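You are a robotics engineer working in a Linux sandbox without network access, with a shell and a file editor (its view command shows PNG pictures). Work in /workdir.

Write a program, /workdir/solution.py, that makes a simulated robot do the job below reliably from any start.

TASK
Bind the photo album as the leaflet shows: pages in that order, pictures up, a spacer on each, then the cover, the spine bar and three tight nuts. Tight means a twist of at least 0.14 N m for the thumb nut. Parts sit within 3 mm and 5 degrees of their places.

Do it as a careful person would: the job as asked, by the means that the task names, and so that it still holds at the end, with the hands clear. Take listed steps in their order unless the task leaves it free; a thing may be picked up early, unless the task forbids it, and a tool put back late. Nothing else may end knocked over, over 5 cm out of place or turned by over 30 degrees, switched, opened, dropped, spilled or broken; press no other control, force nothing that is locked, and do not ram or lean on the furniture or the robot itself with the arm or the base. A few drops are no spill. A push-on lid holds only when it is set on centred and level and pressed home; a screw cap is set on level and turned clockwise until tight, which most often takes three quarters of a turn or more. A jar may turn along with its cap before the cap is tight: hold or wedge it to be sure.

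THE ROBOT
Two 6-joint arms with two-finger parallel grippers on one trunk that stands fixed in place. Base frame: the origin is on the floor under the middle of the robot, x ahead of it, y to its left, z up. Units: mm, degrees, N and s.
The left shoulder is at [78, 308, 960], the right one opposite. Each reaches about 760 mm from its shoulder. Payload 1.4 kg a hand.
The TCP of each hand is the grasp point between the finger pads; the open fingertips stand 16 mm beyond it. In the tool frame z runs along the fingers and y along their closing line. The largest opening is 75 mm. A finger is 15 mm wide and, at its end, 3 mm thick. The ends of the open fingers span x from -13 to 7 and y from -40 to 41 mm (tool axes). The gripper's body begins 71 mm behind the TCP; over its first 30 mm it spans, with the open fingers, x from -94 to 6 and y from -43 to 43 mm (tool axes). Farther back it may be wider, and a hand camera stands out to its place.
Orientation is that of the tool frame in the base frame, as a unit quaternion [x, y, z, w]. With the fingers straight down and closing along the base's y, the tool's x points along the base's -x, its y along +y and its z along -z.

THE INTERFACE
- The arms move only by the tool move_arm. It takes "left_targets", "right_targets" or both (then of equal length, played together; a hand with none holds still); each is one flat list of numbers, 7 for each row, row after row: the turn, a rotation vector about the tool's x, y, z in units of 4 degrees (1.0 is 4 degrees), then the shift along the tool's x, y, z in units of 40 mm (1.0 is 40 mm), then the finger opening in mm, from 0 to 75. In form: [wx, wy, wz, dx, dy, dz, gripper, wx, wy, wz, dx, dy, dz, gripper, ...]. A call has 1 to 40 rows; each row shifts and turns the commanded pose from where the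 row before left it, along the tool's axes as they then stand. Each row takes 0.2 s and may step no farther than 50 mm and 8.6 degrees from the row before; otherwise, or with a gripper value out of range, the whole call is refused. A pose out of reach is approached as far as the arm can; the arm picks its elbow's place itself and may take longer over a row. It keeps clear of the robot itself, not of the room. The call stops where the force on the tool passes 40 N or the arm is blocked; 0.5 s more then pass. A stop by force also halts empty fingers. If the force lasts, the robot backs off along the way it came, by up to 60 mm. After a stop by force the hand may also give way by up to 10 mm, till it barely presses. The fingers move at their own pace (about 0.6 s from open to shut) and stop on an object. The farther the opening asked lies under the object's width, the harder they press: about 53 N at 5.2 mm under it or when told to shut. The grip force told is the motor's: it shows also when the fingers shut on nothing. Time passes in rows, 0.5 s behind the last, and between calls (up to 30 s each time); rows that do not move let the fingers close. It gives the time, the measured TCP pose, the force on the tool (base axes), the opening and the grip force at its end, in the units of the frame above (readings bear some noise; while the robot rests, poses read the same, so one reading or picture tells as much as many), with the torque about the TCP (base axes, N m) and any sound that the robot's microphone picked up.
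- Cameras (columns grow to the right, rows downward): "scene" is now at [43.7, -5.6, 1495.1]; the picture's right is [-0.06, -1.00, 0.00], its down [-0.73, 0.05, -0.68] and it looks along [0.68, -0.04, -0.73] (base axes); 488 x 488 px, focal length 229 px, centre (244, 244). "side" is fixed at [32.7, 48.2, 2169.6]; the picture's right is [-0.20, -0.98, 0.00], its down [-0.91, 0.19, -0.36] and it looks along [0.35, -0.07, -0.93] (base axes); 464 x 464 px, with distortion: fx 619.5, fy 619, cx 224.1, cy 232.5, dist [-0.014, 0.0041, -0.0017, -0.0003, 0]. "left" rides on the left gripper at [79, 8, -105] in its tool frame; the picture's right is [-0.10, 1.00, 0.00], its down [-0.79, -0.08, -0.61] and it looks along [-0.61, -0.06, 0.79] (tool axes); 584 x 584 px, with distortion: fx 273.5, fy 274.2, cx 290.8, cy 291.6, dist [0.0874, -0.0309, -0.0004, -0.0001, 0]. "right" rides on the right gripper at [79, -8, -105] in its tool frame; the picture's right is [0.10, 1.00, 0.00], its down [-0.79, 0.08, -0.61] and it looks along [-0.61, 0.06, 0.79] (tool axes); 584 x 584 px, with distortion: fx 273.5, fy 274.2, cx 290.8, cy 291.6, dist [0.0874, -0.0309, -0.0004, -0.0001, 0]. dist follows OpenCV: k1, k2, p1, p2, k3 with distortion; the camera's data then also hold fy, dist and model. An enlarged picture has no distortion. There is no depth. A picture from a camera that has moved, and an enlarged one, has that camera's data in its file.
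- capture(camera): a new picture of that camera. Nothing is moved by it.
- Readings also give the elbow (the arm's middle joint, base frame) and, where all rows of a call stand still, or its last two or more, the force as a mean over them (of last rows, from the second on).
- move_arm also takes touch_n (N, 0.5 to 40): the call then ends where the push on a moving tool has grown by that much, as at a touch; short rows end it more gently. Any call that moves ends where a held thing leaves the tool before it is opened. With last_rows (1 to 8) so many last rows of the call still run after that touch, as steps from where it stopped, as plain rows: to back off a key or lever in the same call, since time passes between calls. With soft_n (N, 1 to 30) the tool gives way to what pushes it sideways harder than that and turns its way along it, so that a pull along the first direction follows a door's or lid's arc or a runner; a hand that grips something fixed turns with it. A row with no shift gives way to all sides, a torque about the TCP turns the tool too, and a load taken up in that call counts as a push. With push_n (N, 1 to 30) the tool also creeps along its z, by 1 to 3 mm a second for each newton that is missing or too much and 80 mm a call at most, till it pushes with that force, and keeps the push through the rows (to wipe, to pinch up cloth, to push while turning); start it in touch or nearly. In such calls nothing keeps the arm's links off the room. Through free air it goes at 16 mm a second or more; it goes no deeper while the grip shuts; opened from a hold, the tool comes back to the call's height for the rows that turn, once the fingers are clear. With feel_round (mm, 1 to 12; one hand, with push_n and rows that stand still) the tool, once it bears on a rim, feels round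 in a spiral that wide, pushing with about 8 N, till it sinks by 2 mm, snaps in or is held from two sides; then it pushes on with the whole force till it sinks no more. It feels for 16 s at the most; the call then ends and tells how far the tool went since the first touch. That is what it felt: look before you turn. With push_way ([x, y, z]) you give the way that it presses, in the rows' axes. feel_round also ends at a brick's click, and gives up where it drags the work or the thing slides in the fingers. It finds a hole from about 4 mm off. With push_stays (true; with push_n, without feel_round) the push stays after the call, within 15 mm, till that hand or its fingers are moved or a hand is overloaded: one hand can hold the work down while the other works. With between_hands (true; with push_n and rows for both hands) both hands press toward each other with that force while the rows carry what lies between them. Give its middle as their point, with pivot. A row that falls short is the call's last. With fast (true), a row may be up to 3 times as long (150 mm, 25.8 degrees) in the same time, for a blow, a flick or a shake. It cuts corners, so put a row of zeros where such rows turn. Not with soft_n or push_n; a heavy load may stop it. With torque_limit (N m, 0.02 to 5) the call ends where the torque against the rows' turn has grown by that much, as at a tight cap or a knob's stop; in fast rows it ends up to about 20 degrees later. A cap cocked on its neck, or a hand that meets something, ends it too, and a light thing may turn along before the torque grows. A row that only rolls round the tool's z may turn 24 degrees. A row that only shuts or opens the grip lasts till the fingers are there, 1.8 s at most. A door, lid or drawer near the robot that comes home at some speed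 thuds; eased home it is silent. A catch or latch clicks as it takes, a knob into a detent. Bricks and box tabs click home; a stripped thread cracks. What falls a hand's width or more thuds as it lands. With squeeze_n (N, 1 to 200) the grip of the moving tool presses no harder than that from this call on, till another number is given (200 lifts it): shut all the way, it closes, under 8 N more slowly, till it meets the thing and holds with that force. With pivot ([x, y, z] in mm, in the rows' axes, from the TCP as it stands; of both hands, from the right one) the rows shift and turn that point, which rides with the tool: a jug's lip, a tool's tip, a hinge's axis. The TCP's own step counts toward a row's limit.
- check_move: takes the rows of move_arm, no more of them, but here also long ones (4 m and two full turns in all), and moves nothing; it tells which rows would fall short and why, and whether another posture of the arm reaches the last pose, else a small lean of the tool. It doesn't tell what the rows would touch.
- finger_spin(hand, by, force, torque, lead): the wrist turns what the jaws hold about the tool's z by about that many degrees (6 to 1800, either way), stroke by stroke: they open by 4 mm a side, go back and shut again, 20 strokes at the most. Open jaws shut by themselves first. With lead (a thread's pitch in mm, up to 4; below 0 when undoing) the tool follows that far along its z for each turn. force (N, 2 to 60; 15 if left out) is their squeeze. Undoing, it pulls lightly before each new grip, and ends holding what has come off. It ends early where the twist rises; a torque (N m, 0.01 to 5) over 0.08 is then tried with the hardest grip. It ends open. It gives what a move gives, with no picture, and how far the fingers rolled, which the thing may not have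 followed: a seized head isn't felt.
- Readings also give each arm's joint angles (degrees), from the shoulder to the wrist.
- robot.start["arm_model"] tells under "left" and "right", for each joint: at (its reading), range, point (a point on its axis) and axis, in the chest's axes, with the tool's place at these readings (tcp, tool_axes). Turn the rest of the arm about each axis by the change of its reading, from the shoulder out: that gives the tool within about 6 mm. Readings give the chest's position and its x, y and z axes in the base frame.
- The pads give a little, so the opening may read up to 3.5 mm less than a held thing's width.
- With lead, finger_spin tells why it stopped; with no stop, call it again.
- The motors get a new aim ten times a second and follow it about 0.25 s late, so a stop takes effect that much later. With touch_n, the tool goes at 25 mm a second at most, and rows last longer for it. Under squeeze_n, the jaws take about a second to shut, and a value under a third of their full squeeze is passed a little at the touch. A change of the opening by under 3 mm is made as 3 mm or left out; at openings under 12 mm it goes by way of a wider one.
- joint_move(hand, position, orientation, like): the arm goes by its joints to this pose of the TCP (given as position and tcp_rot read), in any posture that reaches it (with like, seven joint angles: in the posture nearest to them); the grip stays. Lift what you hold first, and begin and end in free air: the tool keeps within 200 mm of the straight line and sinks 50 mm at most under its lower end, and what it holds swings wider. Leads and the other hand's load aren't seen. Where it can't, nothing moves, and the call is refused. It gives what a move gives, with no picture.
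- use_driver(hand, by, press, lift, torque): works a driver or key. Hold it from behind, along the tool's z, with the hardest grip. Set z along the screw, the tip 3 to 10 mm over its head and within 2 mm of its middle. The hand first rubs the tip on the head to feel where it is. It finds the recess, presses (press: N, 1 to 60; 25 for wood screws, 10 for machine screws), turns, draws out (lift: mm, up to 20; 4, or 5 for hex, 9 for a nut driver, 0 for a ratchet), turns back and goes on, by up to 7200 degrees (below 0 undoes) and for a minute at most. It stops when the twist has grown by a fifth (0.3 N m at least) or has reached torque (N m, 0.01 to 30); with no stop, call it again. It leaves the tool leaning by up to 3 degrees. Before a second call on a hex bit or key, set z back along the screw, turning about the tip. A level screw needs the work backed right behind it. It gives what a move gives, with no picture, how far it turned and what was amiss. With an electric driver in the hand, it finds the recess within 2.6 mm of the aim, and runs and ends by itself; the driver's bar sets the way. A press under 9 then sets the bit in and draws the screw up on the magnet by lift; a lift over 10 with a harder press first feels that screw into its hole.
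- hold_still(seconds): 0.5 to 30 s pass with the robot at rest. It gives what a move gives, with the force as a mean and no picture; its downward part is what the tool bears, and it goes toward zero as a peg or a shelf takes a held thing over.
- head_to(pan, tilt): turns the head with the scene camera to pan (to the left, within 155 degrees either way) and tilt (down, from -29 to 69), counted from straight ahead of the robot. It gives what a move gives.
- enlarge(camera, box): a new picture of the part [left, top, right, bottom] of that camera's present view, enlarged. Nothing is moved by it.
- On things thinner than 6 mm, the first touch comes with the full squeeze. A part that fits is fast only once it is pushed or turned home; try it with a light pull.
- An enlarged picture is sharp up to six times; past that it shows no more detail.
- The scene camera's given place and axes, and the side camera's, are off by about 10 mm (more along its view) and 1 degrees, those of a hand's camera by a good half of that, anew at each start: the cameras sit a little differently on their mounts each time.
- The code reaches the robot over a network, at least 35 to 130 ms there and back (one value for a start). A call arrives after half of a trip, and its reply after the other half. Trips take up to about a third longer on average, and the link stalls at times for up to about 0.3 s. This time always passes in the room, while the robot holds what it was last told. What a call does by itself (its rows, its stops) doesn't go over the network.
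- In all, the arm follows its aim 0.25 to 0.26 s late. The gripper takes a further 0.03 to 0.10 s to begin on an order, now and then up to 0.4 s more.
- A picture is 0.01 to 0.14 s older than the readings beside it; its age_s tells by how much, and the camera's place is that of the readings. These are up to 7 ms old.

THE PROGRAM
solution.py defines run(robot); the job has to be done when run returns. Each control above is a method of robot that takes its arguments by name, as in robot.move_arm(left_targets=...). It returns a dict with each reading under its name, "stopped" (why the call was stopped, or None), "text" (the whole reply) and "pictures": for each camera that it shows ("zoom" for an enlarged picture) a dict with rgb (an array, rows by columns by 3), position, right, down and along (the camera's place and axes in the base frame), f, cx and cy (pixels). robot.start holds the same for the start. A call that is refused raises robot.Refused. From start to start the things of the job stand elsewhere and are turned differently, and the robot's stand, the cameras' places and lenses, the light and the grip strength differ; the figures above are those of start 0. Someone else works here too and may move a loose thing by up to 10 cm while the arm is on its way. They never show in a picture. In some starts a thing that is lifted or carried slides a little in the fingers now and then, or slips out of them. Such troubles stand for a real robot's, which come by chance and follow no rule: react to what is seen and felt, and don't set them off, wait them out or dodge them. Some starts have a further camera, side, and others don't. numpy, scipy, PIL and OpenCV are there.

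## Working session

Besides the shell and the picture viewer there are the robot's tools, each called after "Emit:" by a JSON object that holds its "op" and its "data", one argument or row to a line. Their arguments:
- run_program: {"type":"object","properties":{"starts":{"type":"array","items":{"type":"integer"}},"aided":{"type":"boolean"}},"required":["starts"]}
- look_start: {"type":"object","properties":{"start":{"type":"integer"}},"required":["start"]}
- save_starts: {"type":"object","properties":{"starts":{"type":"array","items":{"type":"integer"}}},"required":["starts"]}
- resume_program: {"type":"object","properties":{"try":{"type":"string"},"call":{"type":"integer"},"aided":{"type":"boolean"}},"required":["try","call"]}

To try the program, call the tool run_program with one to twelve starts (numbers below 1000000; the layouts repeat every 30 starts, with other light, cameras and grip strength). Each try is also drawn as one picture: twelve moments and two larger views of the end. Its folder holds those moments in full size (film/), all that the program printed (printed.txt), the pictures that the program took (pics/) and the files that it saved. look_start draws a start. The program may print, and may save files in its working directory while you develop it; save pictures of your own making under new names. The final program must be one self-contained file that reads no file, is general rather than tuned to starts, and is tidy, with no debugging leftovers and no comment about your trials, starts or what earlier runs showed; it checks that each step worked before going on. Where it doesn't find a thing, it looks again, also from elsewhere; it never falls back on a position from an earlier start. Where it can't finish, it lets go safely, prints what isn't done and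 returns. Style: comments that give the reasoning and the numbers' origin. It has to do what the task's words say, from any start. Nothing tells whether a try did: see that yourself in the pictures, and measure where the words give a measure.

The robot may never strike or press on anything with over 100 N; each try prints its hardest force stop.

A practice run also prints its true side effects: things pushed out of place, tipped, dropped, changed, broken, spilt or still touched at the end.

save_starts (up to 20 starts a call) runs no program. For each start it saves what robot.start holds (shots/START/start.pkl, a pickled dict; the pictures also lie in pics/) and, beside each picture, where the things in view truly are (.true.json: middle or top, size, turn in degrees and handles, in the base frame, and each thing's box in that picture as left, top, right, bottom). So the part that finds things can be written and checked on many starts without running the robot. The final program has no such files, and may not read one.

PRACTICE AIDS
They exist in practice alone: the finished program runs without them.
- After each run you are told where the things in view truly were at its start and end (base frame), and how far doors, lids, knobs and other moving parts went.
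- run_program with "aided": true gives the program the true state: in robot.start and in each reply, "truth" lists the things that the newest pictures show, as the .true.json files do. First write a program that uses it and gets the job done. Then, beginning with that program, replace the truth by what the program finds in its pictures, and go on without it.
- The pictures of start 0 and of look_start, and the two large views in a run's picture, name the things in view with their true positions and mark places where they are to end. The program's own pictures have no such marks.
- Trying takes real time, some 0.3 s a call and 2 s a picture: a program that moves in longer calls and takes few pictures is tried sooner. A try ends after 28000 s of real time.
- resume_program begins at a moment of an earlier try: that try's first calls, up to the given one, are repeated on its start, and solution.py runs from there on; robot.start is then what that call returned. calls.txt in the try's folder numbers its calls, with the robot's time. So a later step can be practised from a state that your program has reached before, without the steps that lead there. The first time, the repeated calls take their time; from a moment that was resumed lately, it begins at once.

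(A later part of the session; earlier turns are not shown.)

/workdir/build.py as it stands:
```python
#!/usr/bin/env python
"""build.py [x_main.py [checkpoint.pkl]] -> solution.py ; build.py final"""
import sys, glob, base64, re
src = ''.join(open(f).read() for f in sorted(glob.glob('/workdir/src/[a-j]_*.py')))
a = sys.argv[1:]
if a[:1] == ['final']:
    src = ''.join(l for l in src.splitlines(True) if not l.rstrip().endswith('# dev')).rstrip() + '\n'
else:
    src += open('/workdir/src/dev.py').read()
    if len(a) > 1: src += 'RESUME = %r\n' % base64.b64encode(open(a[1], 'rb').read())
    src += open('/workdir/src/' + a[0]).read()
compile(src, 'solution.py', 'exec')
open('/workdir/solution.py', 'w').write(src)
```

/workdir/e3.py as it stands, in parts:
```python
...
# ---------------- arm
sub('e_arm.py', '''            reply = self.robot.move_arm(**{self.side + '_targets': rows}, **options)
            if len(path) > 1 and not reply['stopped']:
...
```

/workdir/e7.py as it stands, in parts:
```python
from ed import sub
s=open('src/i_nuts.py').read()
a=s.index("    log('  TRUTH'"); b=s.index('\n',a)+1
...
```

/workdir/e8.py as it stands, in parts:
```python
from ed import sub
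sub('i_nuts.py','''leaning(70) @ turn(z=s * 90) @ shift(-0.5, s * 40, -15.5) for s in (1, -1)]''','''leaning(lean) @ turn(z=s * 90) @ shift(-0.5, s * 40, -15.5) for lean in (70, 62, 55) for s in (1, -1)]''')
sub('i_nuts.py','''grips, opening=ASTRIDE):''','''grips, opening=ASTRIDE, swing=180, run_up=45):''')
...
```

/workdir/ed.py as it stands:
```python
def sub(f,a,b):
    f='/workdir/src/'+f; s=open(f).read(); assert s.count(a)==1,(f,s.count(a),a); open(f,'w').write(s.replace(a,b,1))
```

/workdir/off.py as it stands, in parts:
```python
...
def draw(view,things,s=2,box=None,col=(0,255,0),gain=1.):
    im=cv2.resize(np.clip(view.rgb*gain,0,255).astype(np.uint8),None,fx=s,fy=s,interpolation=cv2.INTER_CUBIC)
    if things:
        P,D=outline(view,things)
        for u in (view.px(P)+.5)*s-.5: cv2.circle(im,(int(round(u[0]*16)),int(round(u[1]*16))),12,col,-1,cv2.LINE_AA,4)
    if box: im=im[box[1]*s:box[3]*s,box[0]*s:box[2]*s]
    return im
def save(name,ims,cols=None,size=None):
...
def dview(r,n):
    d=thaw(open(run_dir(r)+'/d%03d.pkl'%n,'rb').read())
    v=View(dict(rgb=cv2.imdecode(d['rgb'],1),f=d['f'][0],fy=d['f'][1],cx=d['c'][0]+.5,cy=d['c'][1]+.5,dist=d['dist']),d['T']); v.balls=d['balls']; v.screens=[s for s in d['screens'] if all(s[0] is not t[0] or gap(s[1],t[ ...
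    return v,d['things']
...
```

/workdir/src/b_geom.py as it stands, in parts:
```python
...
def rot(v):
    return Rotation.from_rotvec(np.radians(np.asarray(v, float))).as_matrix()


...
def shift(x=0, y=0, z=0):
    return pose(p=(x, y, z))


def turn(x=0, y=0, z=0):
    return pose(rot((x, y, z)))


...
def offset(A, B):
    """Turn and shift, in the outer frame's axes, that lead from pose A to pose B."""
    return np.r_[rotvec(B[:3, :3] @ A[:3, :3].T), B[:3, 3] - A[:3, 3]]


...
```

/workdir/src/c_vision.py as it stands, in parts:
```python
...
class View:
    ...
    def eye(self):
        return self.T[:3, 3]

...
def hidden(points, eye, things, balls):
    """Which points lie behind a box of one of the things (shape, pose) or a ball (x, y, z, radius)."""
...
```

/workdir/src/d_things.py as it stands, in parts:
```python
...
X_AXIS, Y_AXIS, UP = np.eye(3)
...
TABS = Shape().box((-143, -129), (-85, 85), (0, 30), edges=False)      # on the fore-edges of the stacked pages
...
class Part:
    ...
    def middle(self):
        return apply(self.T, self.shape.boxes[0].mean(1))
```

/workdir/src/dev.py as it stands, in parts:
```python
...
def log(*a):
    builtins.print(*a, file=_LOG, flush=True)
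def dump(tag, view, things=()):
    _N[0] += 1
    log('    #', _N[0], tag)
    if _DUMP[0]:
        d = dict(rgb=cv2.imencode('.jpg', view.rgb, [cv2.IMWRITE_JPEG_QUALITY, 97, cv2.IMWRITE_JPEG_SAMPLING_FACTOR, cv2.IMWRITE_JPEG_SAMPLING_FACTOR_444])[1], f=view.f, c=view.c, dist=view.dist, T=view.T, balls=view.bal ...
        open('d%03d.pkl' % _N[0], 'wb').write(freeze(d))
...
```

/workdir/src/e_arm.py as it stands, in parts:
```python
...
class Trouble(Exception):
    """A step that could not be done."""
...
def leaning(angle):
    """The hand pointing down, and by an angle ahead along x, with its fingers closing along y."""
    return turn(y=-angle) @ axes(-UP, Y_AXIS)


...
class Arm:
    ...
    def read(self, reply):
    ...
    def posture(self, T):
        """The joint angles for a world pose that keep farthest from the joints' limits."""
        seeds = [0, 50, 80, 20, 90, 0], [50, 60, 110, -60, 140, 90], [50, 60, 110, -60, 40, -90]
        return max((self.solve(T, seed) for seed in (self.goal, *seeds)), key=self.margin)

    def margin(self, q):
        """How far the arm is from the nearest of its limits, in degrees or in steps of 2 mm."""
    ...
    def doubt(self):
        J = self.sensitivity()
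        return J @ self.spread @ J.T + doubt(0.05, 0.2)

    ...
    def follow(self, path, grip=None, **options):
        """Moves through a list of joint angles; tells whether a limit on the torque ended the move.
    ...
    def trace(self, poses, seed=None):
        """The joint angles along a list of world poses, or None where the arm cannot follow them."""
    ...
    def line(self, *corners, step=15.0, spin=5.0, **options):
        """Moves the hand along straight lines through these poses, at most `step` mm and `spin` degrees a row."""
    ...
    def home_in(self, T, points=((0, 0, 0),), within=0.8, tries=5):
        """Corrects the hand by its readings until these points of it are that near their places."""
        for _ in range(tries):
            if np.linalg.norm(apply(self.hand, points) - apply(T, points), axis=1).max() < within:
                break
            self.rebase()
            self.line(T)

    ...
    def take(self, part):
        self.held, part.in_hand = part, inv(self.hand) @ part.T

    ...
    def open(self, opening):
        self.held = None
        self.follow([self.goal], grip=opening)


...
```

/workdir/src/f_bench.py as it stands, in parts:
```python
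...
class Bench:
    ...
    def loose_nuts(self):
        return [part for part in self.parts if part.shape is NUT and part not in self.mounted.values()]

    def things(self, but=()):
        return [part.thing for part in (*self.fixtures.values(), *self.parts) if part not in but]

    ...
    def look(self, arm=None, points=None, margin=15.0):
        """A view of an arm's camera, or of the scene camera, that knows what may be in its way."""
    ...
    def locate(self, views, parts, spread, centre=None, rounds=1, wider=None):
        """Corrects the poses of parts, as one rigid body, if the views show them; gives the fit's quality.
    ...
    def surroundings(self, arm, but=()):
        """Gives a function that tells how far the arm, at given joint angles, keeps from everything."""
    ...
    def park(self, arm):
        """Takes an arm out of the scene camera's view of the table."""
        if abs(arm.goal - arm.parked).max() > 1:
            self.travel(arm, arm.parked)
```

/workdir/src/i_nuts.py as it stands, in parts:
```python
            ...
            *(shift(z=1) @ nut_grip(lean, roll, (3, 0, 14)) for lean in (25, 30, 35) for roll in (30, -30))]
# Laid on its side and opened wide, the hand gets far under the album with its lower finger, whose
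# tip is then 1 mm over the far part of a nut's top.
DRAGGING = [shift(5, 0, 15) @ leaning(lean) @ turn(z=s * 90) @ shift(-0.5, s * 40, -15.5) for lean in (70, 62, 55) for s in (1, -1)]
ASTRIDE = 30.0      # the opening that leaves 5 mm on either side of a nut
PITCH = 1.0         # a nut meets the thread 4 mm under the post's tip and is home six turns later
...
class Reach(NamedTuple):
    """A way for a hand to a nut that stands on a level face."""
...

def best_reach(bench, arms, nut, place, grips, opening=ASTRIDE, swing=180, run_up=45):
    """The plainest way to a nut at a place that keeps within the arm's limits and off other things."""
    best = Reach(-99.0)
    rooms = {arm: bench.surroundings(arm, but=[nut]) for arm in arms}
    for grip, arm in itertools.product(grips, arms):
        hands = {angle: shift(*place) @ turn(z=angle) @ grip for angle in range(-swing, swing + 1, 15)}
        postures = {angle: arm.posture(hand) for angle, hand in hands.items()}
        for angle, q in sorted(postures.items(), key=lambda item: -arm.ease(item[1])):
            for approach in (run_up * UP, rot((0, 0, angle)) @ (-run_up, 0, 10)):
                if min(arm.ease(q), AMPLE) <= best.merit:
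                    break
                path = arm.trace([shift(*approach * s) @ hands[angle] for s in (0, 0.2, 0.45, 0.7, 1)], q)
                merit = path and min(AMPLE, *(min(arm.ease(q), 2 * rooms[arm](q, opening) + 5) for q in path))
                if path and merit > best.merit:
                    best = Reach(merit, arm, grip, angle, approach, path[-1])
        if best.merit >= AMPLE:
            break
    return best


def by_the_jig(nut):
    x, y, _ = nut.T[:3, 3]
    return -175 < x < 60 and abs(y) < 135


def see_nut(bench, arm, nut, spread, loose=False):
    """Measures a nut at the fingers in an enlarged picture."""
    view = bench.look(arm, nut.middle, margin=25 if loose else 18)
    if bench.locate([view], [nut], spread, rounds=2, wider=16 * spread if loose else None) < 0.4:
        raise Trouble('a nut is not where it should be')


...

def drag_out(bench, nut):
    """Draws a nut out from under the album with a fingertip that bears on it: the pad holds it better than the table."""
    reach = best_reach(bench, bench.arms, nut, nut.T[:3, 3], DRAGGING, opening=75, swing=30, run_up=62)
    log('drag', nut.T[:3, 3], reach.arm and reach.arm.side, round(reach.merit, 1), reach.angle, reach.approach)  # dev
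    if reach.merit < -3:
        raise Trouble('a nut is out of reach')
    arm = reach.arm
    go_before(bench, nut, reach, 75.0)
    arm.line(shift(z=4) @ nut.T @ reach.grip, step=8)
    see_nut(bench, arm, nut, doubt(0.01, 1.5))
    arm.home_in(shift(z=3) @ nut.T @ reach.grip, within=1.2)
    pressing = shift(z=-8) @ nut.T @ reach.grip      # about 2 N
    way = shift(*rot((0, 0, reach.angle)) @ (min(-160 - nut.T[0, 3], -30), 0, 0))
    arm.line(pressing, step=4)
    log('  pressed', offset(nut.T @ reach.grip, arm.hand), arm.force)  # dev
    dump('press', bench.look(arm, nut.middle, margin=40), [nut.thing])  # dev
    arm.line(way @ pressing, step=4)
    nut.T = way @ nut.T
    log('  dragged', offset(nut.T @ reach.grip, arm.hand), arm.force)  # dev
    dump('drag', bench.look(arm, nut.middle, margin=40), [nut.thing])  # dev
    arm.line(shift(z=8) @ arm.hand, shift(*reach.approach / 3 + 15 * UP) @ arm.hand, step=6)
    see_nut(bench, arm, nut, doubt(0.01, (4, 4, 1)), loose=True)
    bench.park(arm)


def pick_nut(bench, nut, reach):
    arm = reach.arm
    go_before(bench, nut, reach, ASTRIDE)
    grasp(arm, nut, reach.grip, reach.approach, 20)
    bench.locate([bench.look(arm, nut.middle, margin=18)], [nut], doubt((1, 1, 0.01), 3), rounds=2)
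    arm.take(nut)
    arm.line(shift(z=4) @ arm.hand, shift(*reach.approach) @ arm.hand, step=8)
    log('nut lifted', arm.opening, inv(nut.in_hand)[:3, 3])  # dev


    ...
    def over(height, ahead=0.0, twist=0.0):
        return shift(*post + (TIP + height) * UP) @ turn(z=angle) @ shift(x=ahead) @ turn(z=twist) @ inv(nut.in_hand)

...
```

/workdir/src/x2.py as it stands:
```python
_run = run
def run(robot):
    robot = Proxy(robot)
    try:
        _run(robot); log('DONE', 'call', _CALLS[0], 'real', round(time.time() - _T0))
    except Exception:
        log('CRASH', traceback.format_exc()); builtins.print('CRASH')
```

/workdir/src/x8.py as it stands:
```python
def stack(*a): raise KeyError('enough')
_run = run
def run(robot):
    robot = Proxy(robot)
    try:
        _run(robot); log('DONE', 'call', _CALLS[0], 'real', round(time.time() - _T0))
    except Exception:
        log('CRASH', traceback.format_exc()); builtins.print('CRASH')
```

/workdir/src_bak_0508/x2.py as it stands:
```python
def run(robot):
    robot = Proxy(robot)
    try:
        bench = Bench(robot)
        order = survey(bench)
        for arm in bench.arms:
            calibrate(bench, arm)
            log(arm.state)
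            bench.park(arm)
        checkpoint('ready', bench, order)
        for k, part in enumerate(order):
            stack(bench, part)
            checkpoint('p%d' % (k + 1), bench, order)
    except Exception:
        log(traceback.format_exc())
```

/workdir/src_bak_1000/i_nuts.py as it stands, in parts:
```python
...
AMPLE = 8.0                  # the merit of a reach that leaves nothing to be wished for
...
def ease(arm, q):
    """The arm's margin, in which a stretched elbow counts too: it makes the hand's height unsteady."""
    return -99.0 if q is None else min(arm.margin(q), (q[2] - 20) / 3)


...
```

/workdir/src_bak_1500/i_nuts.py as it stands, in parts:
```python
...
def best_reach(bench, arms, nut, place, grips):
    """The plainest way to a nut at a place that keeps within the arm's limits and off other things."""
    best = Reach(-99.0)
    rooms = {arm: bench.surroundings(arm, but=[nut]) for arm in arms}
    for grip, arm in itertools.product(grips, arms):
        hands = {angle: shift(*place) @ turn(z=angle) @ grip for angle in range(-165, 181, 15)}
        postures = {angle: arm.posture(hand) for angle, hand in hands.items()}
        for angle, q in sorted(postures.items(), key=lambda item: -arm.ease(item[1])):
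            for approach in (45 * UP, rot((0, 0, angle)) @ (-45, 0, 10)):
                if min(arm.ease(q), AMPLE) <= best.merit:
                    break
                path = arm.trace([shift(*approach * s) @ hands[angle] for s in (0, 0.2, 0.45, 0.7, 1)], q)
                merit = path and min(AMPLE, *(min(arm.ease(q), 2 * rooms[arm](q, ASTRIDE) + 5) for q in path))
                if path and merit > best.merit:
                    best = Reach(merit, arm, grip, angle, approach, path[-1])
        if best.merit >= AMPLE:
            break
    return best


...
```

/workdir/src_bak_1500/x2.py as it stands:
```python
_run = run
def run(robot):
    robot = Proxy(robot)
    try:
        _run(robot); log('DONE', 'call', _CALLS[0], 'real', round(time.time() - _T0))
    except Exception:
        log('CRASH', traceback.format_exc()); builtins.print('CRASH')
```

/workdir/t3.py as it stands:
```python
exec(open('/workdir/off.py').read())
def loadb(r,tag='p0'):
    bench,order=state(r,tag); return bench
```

```bash
cd /workdir; rm -f v/m.png; cat > t.py <<'E'
exec(open('/workdir/off.py').read())
ims=[]
for r,n in (('038_start68',48),('038_start68',49),('038_start68',50),('038_start88',50),('038_start75',52),('038_start75',53)):
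    v,th=dview(r,n); im=draw(v,th,1,gain=min(2.2,215/np.percentile(v.rgb,99))); ims.append(im)
save('m',ims,3,440)
E
python t.py
```

```text
(no output)
```

View /workdir/v/m.png

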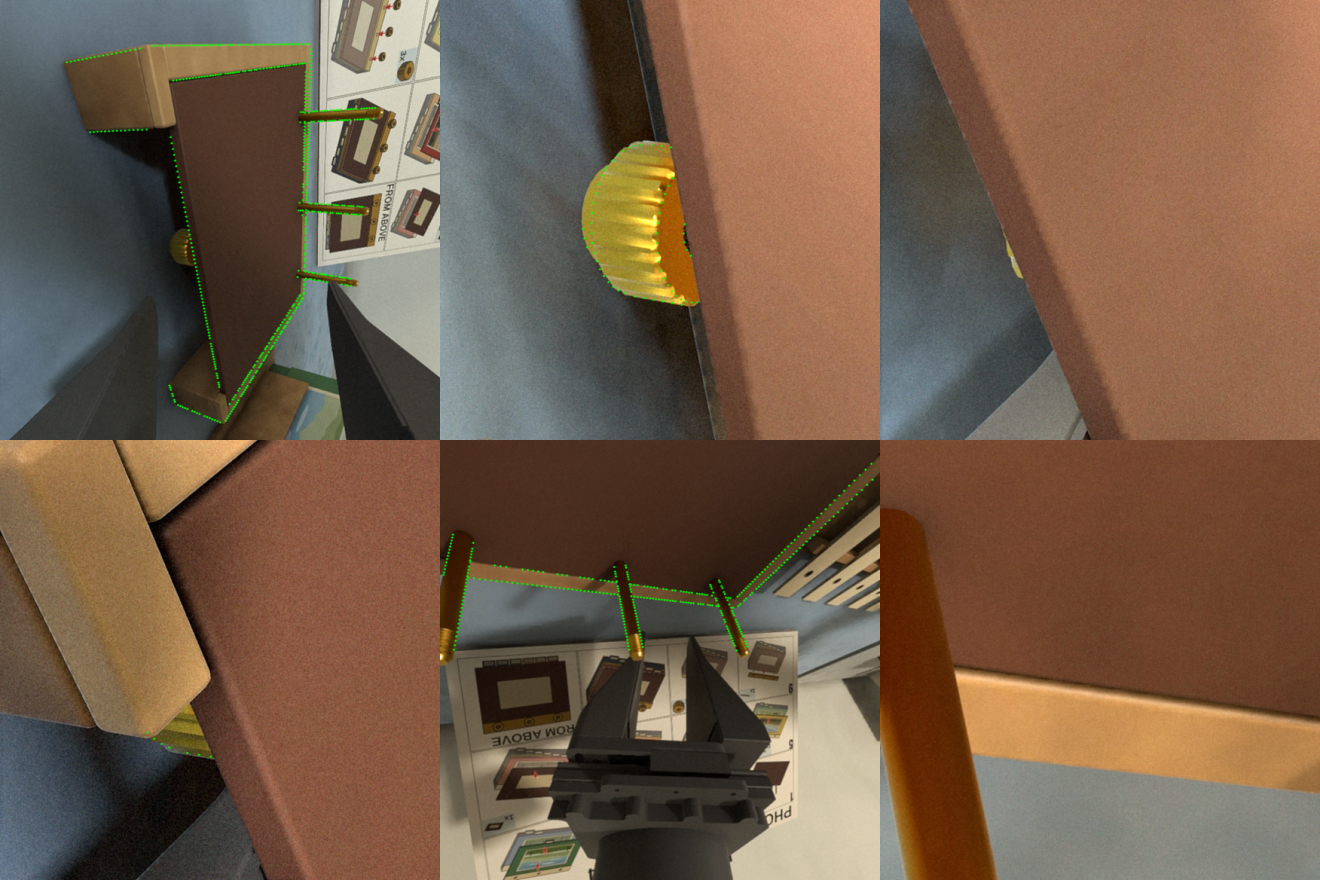

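```bash
cd /workdir; cat > e9.py <<'E'
from ed import sub
sub('i_nuts.py','''    """Measures a nut at the fingers in an enlarged picture."""
''','''    """Measures a nut at the fingers in an enlarged picture; if the jig hides it, the last measurement stands."""
    if hidden(nut.middle[None], (arm.hand @ arm.mount)[:3, 3], bench.things(but=[nut]), np.zeros((0, 4)))[0] and nut.T[2, 3] < 0:
        return
''')
sub('i_nuts.py','''    arm.line(shift(z=4) @ nut.T @ reach.grip, step=8)
    see_nut(bench, arm, nut, doubt(0.01, 1.5))
    arm.home_in(shift(z=3) @ nut.T @ reach.grip, within=1.2)
''','''    for s in (0.45, 0):
        hover = shift(*s * reach.approach + 2 * UP) @ nut.T @ reach.grip
        arm.line(hover, step=8)
        arm.home_in(hover, within=1.5, tries=2)
        log('  hover', offset(hover, arm.hand), arm.force)  # dev
''')
sub('i_nuts.py','''    bench.locate([bench.look(arm, nut.middle, margin=18)], [nut], doubt((1, 1, 0.01), 3), rounds=2)
    arm.take(nut)
    arm.line(shift(z=4) @ arm.hand, shift(*reach.approach) @ arm.hand, step=8)
''','''    arm.take(nut)
    arm.line(shift(z=4) @ arm.hand, shift(*reach.approach) @ arm.hand, step=8)
    bench.locate([bench.look(arm, nut.middle, margin=18)], [nut], doubt((1, 1, 0.01), 3), rounds=2)
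''')
sub('e_arm.py','''        self.follow([self.goal], grip=opening)''','''        self.follow([self.goal], grip=min(opening, 75))''')
E
python e9.py; python build.py x8.py
```

```text
(no output)
```

Emit:
{"op": "run_program", "data": {
  "starts": [68,88,75],
  "aided": true
}}

```text
start 68: the program ran to its end; ended at 339 s after 182 calls; force stops 0; side effects: none; picture: runs/039_start68/film.png
truly, at the start (base frame, mm): purple album page middle [420.0, -245.0, 824.0], turned 90.0 degrees; spacer strip middle [430.0, 173.0, 756.0], turned -90.0 degrees; blue album page middle [420.0, -347.0, 824.0], turned 90.0 degrees; spacer strip middle [430.0, 217.0, 756.0], turned -90.0 degrees; green album page middle [420.0, -177.0, 824.0], turned 90.0 degrees; spacer strip middle [430.0, 261.0, 756.0], turned -90.0 degrees; yellow album page middle [420.0, -313.0, 824.0], turned 90.0 degrees; spacer strip middle [430.0, 305.0, 756.0], turned -90.0 degrees; orange album page middle [420.0, -381.0, 824.0], turned 90.0 degrees; spacer strip middle [430.0, 349.0, 756.0], turned -90.0 degrees; red album page middle [420.0, -211.0, 824.0], turned 90.0 degrees; spacer strip middle [430.0, 393.0, 756.0], turned -90.0 degrees; album front cover middle [420.0, -280.0, 818.0], turned 90.0 degrees; spine bar middle [430.0, 437.0, 758.0], turned -90.0 degrees; thumb nut middle [296.0, 311.0, 747.0], turned 70.0 degrees; thumb nut middle [248.0, 252.0, 747.0], turned 44.0 degrees
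truly, at the end (base frame, mm): purple album page middle [420.0, -245.0, 824.0], turned 90.0 degrees; spacer strip middle [430.0, 173.0, 756.0], turned -90.0 degrees; blue album page middle [420.0, -347.0, 824.0], turned 90.0 degrees; spacer strip middle [430.0, 217.0, 756.0], turned -90.0 degrees; green album page middle [420.0, -177.0, 824.0], turned 90.0 degrees; spacer strip middle [430.0, 261.0, 756.0], turned -90.0 degrees; yellow album page middle [420.0, -313.0, 824.0], turned 90.0 degrees; spacer strip middle [430.0, 305.0, 756.0], turned -90.0 degrees; orange album page middle [420.0, -381.0, 824.0], turned 90.0 degrees; spacer strip middle [430.0, 349.0, 756.0], turned -90.0 degrees; red album page middle [420.0, -211.0, 824.0], turned 90.0 degrees; spacer strip middle [430.0, 393.0, 756.0], turned -90.0 degrees; album front cover middle [420.0, -280.0, 818.0], turned 90.0 degrees; spine bar middle [430.0, 437.0, 758.0], turned -90.0 degrees; thumb nut middle [296.0, 311.0, 747.0], turned 70.0 degrees; thumb nut middle [396.0, 21.0, 749.0], turned 76.0 degrees
Trying again: the left arm cannot reach far enough.
Trying again: a nut is not where it should be.
Trying again: a nut is not where it should be.
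Going on, though a nut is not where it should be.
CRASH

start 88: the program ran to its end; ended at 338 s after 184 calls; force stops 0; side effects: none; picture: runs/039_start88/film.png
truly, at the start (base frame, mm): purple album page middle [520.0, -145.0, 824.0], turned 90.0 degrees; spacer strip middle [530.0, 273.0, 756.0], turned -90.0 degrees; blue album page middle [520.0, -247.0, 824.0], turned 90.0 degrees; spacer strip middle [530.0, 317.0, 756.0], turned -90.0 degrees; green album page middle [520.0, -77.0, 824.0], turned 90.0 degrees; spacer strip middle [530.0, 361.0, 756.0], turned -90.0 degrees; yellow album page middle [520.0, -213.0, 824.0], turned 90.0 degrees; spacer strip middle [530.0, 405.0, 756.0], turned -90.0 degrees; orange album page middle [520.0, -281.0, 824.0], turned 90.0 degrees; spacer strip middle [530.0, 449.0, 756.0], turned -90.0 degrees; red album page middle [520.0, -111.0, 824.0], turned 90.0 degrees; spacer strip middle [530.0, 493.0, 756.0], turned -90.0 degrees; album front cover middle [520.0, -180.0, 818.0], turned 90.0 degrees; spine bar middle [530.0, 537.0, 758.0], turned -90.0 degrees; thumb nut middle [426.0, 627.0, 747.0], turned -85.0 degrees; thumb nut middle [417.0, 56.0, 747.0], turned -145.0 degrees
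truly, at the end (base frame, mm): purple album page middle [520.0, -145.0, 824.0], turned 90.0 degrees; spacer strip middle [530.0, 273.0, 756.0], turned -90.0 degrees; blue album page middle [520.0, -247.0, 824.0], turned 90.0 degrees; spacer strip middle [530.0, 317.0, 756.0], turned -90.0 degrees; green album page middle [520.0, -77.0, 824.0], turned 90.0 degrees; spacer strip middle [530.0, 361.0, 756.0], turned -90.0 degrees; yellow album page middle [520.0, -213.0, 824.0], turned 90.0 degrees; spacer strip middle [530.0, 405.0, 756.0], turned -90.0 degrees; orange album page middle [520.0, -281.0, 824.0], turned 90.0 degrees; spacer strip middle [530.0, 449.0, 756.0], turned -90.0 degrees; red album page middle [520.0, -111.0, 824.0], turned 90.0 degrees; spacer strip middle [530.0, 493.0, 756.0], turned -90.0 degrees; album front cover middle [520.0, -180.0, 818.0], turned 90.0 degrees; spine bar middle [530.0, 537.0, 758.0], turned -90.0 degrees; thumb nut middle [482.0, 149.0, 747.0], turned -142.0 degrees; thumb nut middle [426.0, 627.0, 747.0], turned -85.0 degrees
Trying again: a nut is not where it should be.
Trying again: a nut is not where it should be.
Trying again: a nut is not where it should be.
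Going on, though a nut is not where it should be.
CRASH

start 75: the program ran to its end; ended at 159 s after 91 calls; force stops 0; side effects: none; picture: runs/039_start75/film.png
truly, at the start (base frame, mm): purple album page middle [470.0, -295.0, 824.0], turned 90.0 degrees; spacer strip middle [480.0, 123.0, 756.0], turned -90.0 degrees; blue album page middle [470.0, -397.0, 824.0], turned 90.0 degrees; spacer strip middle [480.0, 167.0, 756.0], turned -90.0 degrees; green album page middle [470.0, -227.0, 824.0], turned 90.0 degrees; spacer strip middle [480.0, 211.0, 756.0], turned -90.0 degrees; yellow album page middle [470.0, -363.0, 824.0], turned 90.0 degrees; spacer strip middle [480.0, 255.0, 756.0], turned -90.0 degrees; orange album page middle [470.0, -431.0, 824.0], turned 90.0 degrees; spacer strip middle [480.0, 299.0, 756.0], turned -90.0 degrees; red album page middle [470.0, -261.0, 824.0], turned 90.0 degrees; spacer strip middle [480.0, 343.0, 756.0], turned -90.0 degrees; album front cover middle [470.0, -330.0, 818.0], turned 90.0 degrees; spine bar middle [480.0, 387.0, 758.0], turned -90.0 degrees; thumb nut middle [348.0, 300.0, 747.0], turned 97.0 degrees; thumb nut middle [583.0, -1.0, 747.0], turned 143.0 degrees
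truly, at the end (base frame, mm): purple album page middle [470.0, -295.0, 824.0], turned 90.0 degrees; spacer strip middle [480.0, 123.0, 756.0], turned -90.0 degrees; blue album page middle [470.0, -397.0, 824.0], turned 90.0 degrees; spacer strip middle [480.0, 167.0, 756.0], turned -90.0 degrees; green album page middle [470.0, -227.0, 824.0], turned 90.0 degrees; spacer strip middle [480.0, 211.0, 756.0], turned -90.0 degrees; yellow album page middle [470.0, -363.0, 824.0], turned 90.0 degrees; spacer strip middle [480.0, 255.0, 756.0], turned -90.0 degrees; orange album page middle [470.0, -431.0, 824.0], turned 90.0 degrees; spacer strip middle [480.0, 299.0, 756.0], turned -90.0 degrees; red album page middle [470.0, -261.0, 824.0], turned 90.0 degrees; spacer strip middle [480.0, 343.0, 756.0], turned -90.0 degrees; album front cover middle [470.0, -330.0, 818.0], turned 90.0 degrees; spine bar middle [480.0, 387.0, 758.0], turned -90.0 degrees; thumb nut middle [348.0, 300.0, 747.0], turned 97.0 degrees; thumb nut middle [325.0, 10.0, 747.0], turned -178.0 degrees
CRASH
```

```bash
cd /workdir; for s in 68 88; do ./lg 039_start$s | awk '/CHECKPOINT ready/{f=1} f' | grep "drag\|hover\|pressed\|Trouble:\|line.*in \(drag\|pick\)" | head -14 | cut -c1-200; done;  ./lg 039_start75 | awk '/^relay/{f=1} f' | head -9 | cut -c1-200
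```

```text
drag [-98.14   7.4  -39.99] left 6.0 0 [-62.   0.  10.]
  hover [-0.34 -0.23 -0.06 -0.41 -1.2   0.61] [-0.8 -0.1  1.2]
  hover [ 0.12  0.22  0.02 -0.08  0.2  -1.26] [-2.   3.7  3.2]
  pressed [ 0.1  -0.84  0.6   2.8  -0.35 -0.4 ] [-2.7  2.2  2.2] #50
  dragged [ 0.16  0.14  0.15 -2.19  0.99 -8.72] [ 0.4 -2.4  0.7] #51
    drag_out(bench, nut)
  File "solution.py", line 1608, in drag_out
<run_path>.Trouble: the left arm cannot reach far enough
drag [-101.93    5.87  -40.01] right 5.1 0 [-62.   0.  10.]
    drag_out(bench, nut)
  File "solution.py", line 1593, in drag_out
<run_path>.Trouble: a nut is not where it should be
drag [-109.36    8.42  -39.99] left 7.8 0 [-62.   0.  10.]
  hover [-0.07  0.01 -0.02 -0.19 -0.39 -0.34] [-1.9  0.3 -0.2]
drag [-98.54  47.01 -39.98] left 8.0 0 [-62.   0.  10.]
  hover [ 0.09  0.15 -0.07 -0.77  0.61 -0.85] [-0.7 -0.4  1.7]
  hover [ 0.35 -0.18 -0.01  0.73 -0.03  0.91] [ 3.  -0.2 -4. ]
  pressed [-0.18 -1.11  0.37  1.71 -0.28 -1.1 ] [-0.5  1.2  2.4] #53
  dragged [ 0.09  0.04 -0.18 -0.01  1.16 -7.92] [-0.1  0.6 -2. ] #54
    drag_out(bench, nut)
  File "solution.py", line 1609, in drag_out
<run_path>.Trouble: a nut is not where it should be
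drag [-101.93   45.53  -39.98] right 8.0 30 [-53.69 -31.    10.  ]
  hover [-0.25 -0.08 -0.2  -0.04 -0.22  0.14] [-3.6 -2.6  2.7]
  hover [ 0.11 -0.18 -0.31  0.23 -0.65  0.92] [-2.1 -2.5  2. ]
  pressed [ 0.73 -0.47 -0.01  2.11  1.02 -1.71] [-1.9 -1.2  1.5] #66
  dragged [ -0.53  -0.04   0.32  -1.58   0.1  -11.12] [ 1.5  2.1 -1.8] #67
    drag_out(bench, nut)
relay [ 38.49  39.49 -40.  ] right 2.2 45 18 [ 0.  0. 45.] -> [-215.   50.  -40.] 8.0 75
  fix right 0.61 [-0.09  0.07  0.   -2.06 -1.24 -2.05] [0.12 0.16 0.13 0.15 0.07 0.16] #52
at grasp [ 0.05 -0.12 -0.02  1.41 -0.68  1.46] [-9.3 -4.1  1.9]
shut 19.4 16.8 [-0.09 -0.05  0.15  1.18 -0.95  1.4 ] [4.1 2.7 0.7]
  locate nut [0.53] [ 0.35  0.13 -0.    1.34 -0.81  0.11] [0.8  0.67 0.01 0.78 0.54 0.57] #53
nut lifted 19.0 [-4.9  -1.37 25.71]
  locate nut [0.54] [-0.   -0.    0.   -3.05 -0.32 -0.  ] [0.01 0.01 0.01 0.24 0.2  0.1 ] #54
CHECKPOINT p0 call 91 real 185
=== PART 0 page clock 99.8 call 91
```

```bash
cd /workdir; rm -f v/m.png; cat > t.py <<'E'
exec(open('/workdir/off.py').read())
ims=[]
for r,n in (('039_start68',50),('039_start68',51),('039_start88',53),('039_start88',54),('039_start88',66),('039_start88',67)):
    v,th=dview(r,n); im=draw(v,th,1,gain=min(2.2,215/np.percentile(v.rgb,99))); ims.append(im)
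save('m',ims,3,400)
E
python t.py; for s in 68 88; do grep NUTS runs/039_start$s/log.txt | cut -c60-; done
```

```text
299.27,  -40.  ]), array([-98.14,   7.4 , -39.99])]
299.26,  -40.  ]), array([-101.93,    5.87,  -40.01])]
299.31,  -40.  ]), array([-109.36,    8.42,  -39.99])]
299.24,  -40.  ]), array([-109.13,    8.25,  -39.99])]
-53.62,  -40.  ]), array([-98.54,  47.01, -39.98])]
-53.75,  -40.  ]), array([-101.93,   45.53,  -39.98])]
.66,  -40.  ]), array([-102.79,   33.61,  -40.  ])]
-53.59,  -40.  ]), array([-107.25,   36.29,  -39.99])]
```

View /workdir/v/m.png

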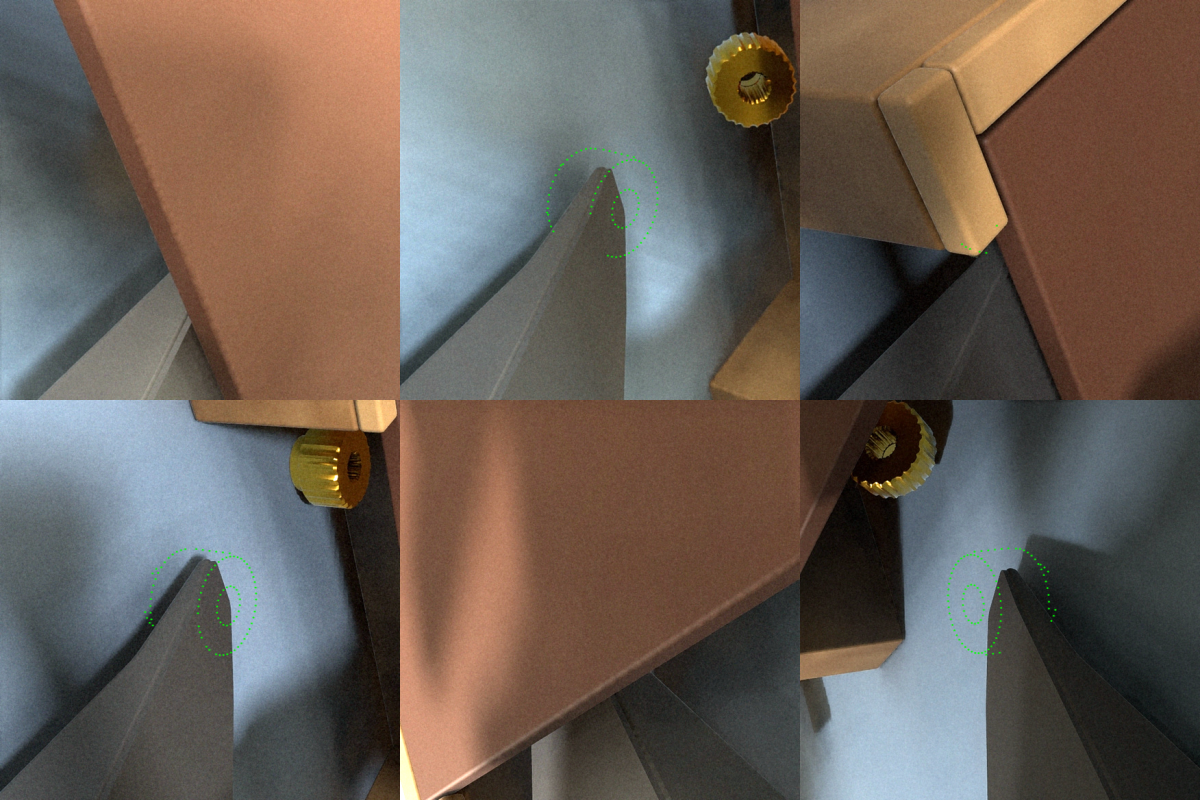

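```bash
cd /workdir; cat > e9.py <<'E'
from ed import sub
s=open('src/i_nuts.py').read(); a=s.index('# Laid on its side'); b=s.index('ASTRIDE = ')
s=s[:a]+s[b:]
a=s.index('def drag_out'); b=s.index('def pick_nut')
s=s[:a]+'''def raking(nut, angle, roll, ahead, height):
    """The hand on its side and wide open, with its lower fingertip so far ahead of a nut's middle and over its top.

    That finger lies just flat enough to pass under the pages' tabs, as a flatter one brings the wrist too low."""
    tip = shift(*nut.T[:3, 3]) @ turn(z=angle) @ shift(ahead, 0, 14 + height)
    lean = max(90 - np.degrees(np.arctan2(20, tip[0, 3] + 143)), 55)
    return tip @ leaning(lean) @ turn(z=roll) @ shift(-0.5, 40 * np.sign(roll), -15.5)


def rake_out(bench, nut):
    """Draws a nut out from under the album by the far rim of its top; pulled by any nearer point, it tips over."""
    depths = np.linspace(-160 - nut.T[0, 3], 9, 6)
    best = Reach(-99.0)
    for arm, angle, roll in itertools.product(bench.arms, (0, 15, -15, 30, -30), (90, -90)):
        room = bench.surroundings(arm, but=[nut])
        way_in = [raking(nut, angle, roll, ahead, 2) for ahead in depths]
        q = arm.posture(way_in[0])
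        path = arm.margin(q) > 0 and arm.trace(way_in, q)
        merit = path and min(AMPLE, *(min(arm.ease(q) - 2, 2 * room(q, 75) + 5) for q in path))
        if path and merit > best.merit:
            best, rake = Reach(merit, arm, angle=angle, posture=q), functools.partial(raking, nut, angle, roll)
            log('rake', nut.T[:3, 3], arm.side, round(merit, 1), angle, roll, [round(arm.ease(q)) for q in path], [round(room(q, 75)) for q in path])  # dev
    if best.merit < -3:
        raise Trouble('a nut is out of reach')
    arm = best.arm
    go_before(bench, nut, best, 75.0)
    for part_way in (depths[1:4], depths[4:]):
        arm.line(*(rake(ahead, 2) for ahead in part_way), step=8)
        arm.home_in(rake(part_way[-1], 2), within=1.5, tries=2)
        log('  hover', offset(rake(part_way[-1], 2), arm.hand), arm.force)  # dev
    # An aim 9 mm too deep is a push of about 2 N.
    arm.line(rake(14, 1), rake(14, -9), step=4)
    log('  pressed', offset(rake(14, 0), arm.hand), arm.force)  # dev
    dump('press', bench.look(arm, nut.middle, margin=40), [nut.thing])  # dev
    pull = max(nut.T[0, 3] + 145, 15)
    for ahead in np.linspace(14, 14 - pull, 6)[1:]:
        arm.line(rake(ahead, 0) if 0 else shift(z=-9) @ rake(ahead, 0), step=4)
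        log('  dragged', ahead, offset(rake(ahead, 0), arm.hand), arm.force)  # dev
        dump('drag', bench.look(arm, nut.middle + (ahead - 14, 0, 0), margin=40), [nut.thing])  # dev
    arm.line(rake(14 - pull, 8), rake(-6 - pull, 14), step=6)
    nut.T = nut.T @ shift(x=-pull)
    see_nut(bench, arm, nut, doubt(0.01, (4, 4, 1)), loose=True)
    bench.park(arm)


'''+s[b:]
open('src/i_nuts.py','w').write(s)
sub('i_nuts.py','drag_out(bench, nut)','rake_out(bench, nut)')
sub('i_nuts.py','''grips, opening=ASTRIDE, swing=180, run_up=45):''','''grips):''')
sub('i_nuts.py','range(-swing, swing + 1, 15)','range(-165, 181, 15)')
sub('i_nuts.py','for approach in (run_up * UP, rot((0, 0, angle)) @ (-run_up, 0, 10)):','for approach in (45 * UP, rot((0, 0, angle)) @ (-45, 0, 10)):')
sub('i_nuts.py','2 * rooms[arm](q, opening) + 5','2 * rooms[arm](q, ASTRIDE) + 5')
E
python e9.py; cat > t.py <<'E'
exec(open('/workdir/t3.py').read())
def go_before(*a): raise KeyError
for r in ('034_start68','034_start88','034_start83'):
  for tag in ('p0','p14'):
    try: b=loadb(r,tag)
    except Exception: continue
    if tag=='p14': b.fixtures['tabs']=Part('tabs',TABS,np.eye(4))
    nut=b.loose_nuts[0] if r[-2:]=='83' else [n for n in b.loose_nuts if by_the_jig(n)][0]
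    if r[-2:]=='83': nut.T=shift(-117.5,-44.8,-40)
    print(r,tag)
    try: rake_out(b,nut)
    except KeyError: pass
    except Trouble as e: print(e)
E
python t.py
```

```text
034_start68 p0
rake [-97.89   7.43 -39.99] left 7.3 0 90 [14, 20, 24, 24, 22, 14] [15, 15, 15, 7, 4, 1]
034_start68 p14
rake [-97.89   7.43 -39.99] left 7.1 0 90 [13, 19, 25, 24, 21, 12] [5, 5, 5, 3, 1, 1]
034_start88 p0
rake [-98.2   47.12 -39.98] left 7.9 0 90 [30, 30, 29, 28, 29, 17] [15, 15, 15, 7, 4, 1]
034_start88 p14
rake [-98.2   47.12 -39.98] left 7.1 0 90 [30, 30, 29, 28, 29, 17] [5, 5, 5, 3, 1, 1]
034_start83 p0
rake [-117.5  -44.8  -40. ] left -6.0 0 90 [13, 17, 21, 25, 24, 25] [15, 15, 15, 8, 2, -5]
rake [-117.5  -44.8  -40. ] left 8.0 -15 90 [10, 14, 18, 23, 26, 19] [15, 15, 15, 13, 7, 2]
034_start83 p14
rake [-117.5  -44.8  -40. ] left -6.0 0 90 [12, 16, 21, 24, 24, 25] [5, 5, 5, 5, 2, -5]
rake [-117.5  -44.8  -40. ] left 7.5 -15 90 [10, 14, 18, 22, 25, 18] [5, 5, 5, 5, 3, 1]
```

```bash
cd /workdir; cat > src/x8.py <<'E'
def stack(*a): raise KeyError('enough')
def persist(bench, step): step(False)
def withdraw(*a): pass
E
cat src/x2.py >> src/x8.py; python build.py x8.py
```

```text
(no output)
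```

Emit:
{"op": "run_program", "data": {
  "starts": [68,88],
  "aided": true
}}

```text
start 68: the program ran to its end; ended at 123 s after 87 calls; force stops 0; side effects: none; picture: runs/040_start68/film.png
truly, at the start (base frame, mm): purple album page middle [420.0, -245.0, 824.0], turned 90.0 degrees; spacer strip middle [430.0, 173.0, 756.0], turned -90.0 degrees; blue album page middle [420.0, -347.0, 824.0], turned 90.0 degrees; spacer strip middle [430.0, 217.0, 756.0], turned -90.0 degrees; green album page middle [420.0, -177.0, 824.0], turned 90.0 degrees; spacer strip middle [430.0, 261.0, 756.0], turned -90.0 degrees; yellow album page middle [420.0, -313.0, 824.0], turned 90.0 degrees; spacer strip middle [430.0, 305.0, 756.0], turned -90.0 degrees; orange album page middle [420.0, -381.0, 824.0], turned 90.0 degrees; spacer strip middle [430.0, 349.0, 756.0], turned -90.0 degrees; red album page middle [420.0, -211.0, 824.0], turned 90.0 degrees; spacer strip middle [430.0, 393.0, 756.0], turned -90.0 degrees; album front cover middle [420.0, -280.0, 818.0], turned 90.0 degrees; spine bar middle [430.0, 437.0, 758.0], turned -90.0 degrees; thumb nut middle [296.0, 311.0, 747.0], turned 70.0 degrees; thumb nut middle [248.0, 252.0, 747.0], turned 44.0 degrees
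truly, at the end (base frame, mm): purple album page middle [420.0, -245.0, 824.0], turned 90.0 degrees; spacer strip middle [430.0, 173.0, 756.0], turned -90.0 degrees; blue album page middle [420.0, -347.0, 824.0], turned 90.0 degrees; spacer strip middle [430.0, 217.0, 756.0], turned -90.0 degrees; green album page middle [420.0, -177.0, 824.0], turned 90.0 degrees; spacer strip middle [430.0, 261.0, 756.0], turned -90.0 degrees; yellow album page middle [420.0, -313.0, 824.0], turned 90.0 degrees; spacer strip middle [430.0, 305.0, 756.0], turned -90.0 degrees; orange album page middle [420.0, -381.0, 824.0], turned 90.0 degrees; spacer strip middle [430.0, 349.0, 756.0], turned -90.0 degrees; red album page middle [420.0, -211.0, 824.0], turned 90.0 degrees; spacer strip middle [430.0, 393.0, 756.0], turned -90.0 degrees; album front cover middle [420.0, -280.0, 818.0], turned 90.0 degrees; spine bar middle [430.0, 437.0, 758.0], turned -90.0 degrees; thumb nut middle [296.0, 311.0, 747.0], turned 70.0 degrees; thumb nut middle [387.0, 22.0, 749.0], turned 86.0 degrees
Going on, though a nut is not where it should be.
CRASH

start 88: the program ran to its end; ended at 114 s after 86 calls; force stops 0; side effects: none; picture: runs/040_start88/film.png
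truly, at the start (base frame, mm): purple album page middle [520.0, -145.0, 824.0], turned 90.0 degrees; spacer strip middle [530.0, 273.0, 756.0], turned -90.0 degrees; blue album page middle [520.0, -247.0, 824.0], turned 90.0 degrees; spacer strip middle [530.0, 317.0, 756.0], turned -90.0 degrees; green album page middle [520.0, -77.0, 824.0], turned 90.0 degrees; spacer strip middle [530.0, 361.0, 756.0], turned -90.0 degrees; yellow album page middle [520.0, -213.0, 824.0], turned 90.0 degrees; spacer strip middle [530.0, 405.0, 756.0], turned -90.0 degrees; orange album page middle [520.0, -281.0, 824.0], turned 90.0 degrees; spacer strip middle [530.0, 449.0, 756.0], turned -90.0 degrees; red album page middle [520.0, -111.0, 824.0], turned 90.0 degrees; spacer strip middle [530.0, 493.0, 756.0], turned -90.0 degrees; album front cover middle [520.0, -180.0, 818.0], turned 90.0 degrees; spine bar middle [530.0, 537.0, 758.0], turned -90.0 degrees; thumb nut middle [426.0, 627.0, 747.0], turned -85.0 degrees; thumb nut middle [417.0, 56.0, 747.0], turned -145.0 degrees
truly, at the end (base frame, mm): purple album page middle [520.0, -145.0, 824.0], turned 90.0 degrees; spacer strip middle [530.0, 273.0, 756.0], turned -90.0 degrees; blue album page middle [520.0, -247.0, 824.0], turned 90.0 degrees; spacer strip middle [530.0, 317.0, 756.0], turned -90.0 degrees; green album page middle [520.0, -77.0, 824.0], turned 90.0 degrees; spacer strip middle [530.0, 361.0, 756.0], turned -90.0 degrees; yellow album page middle [520.0, -213.0, 824.0], turned 90.0 degrees; spacer strip middle [530.0, 405.0, 756.0], turned -90.0 degrees; orange album page middle [520.0, -281.0, 824.0], turned 90.0 degrees; spacer strip middle [530.0, 449.0, 756.0], turned -90.0 degrees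; red album page middle [520.0, -111.0, 824.0], turned 90.0 degrees; spacer strip middle [530.0, 493.0, 756.0], turned -90.0 degrees; album front cover middle [520.0, -180.0, 818.0], turned 90.0 degrees; spine bar middle [530.0, 537.0, 758.0], turned -90.0 degrees; thumb nut middle [486.0, 156.0, 749.0], turned -89.0 degrees; thumb nut middle [426.0, 627.0, 747.0], turned -85.0 degrees
Going on, though a nut is not where it should be.
CRASH
```

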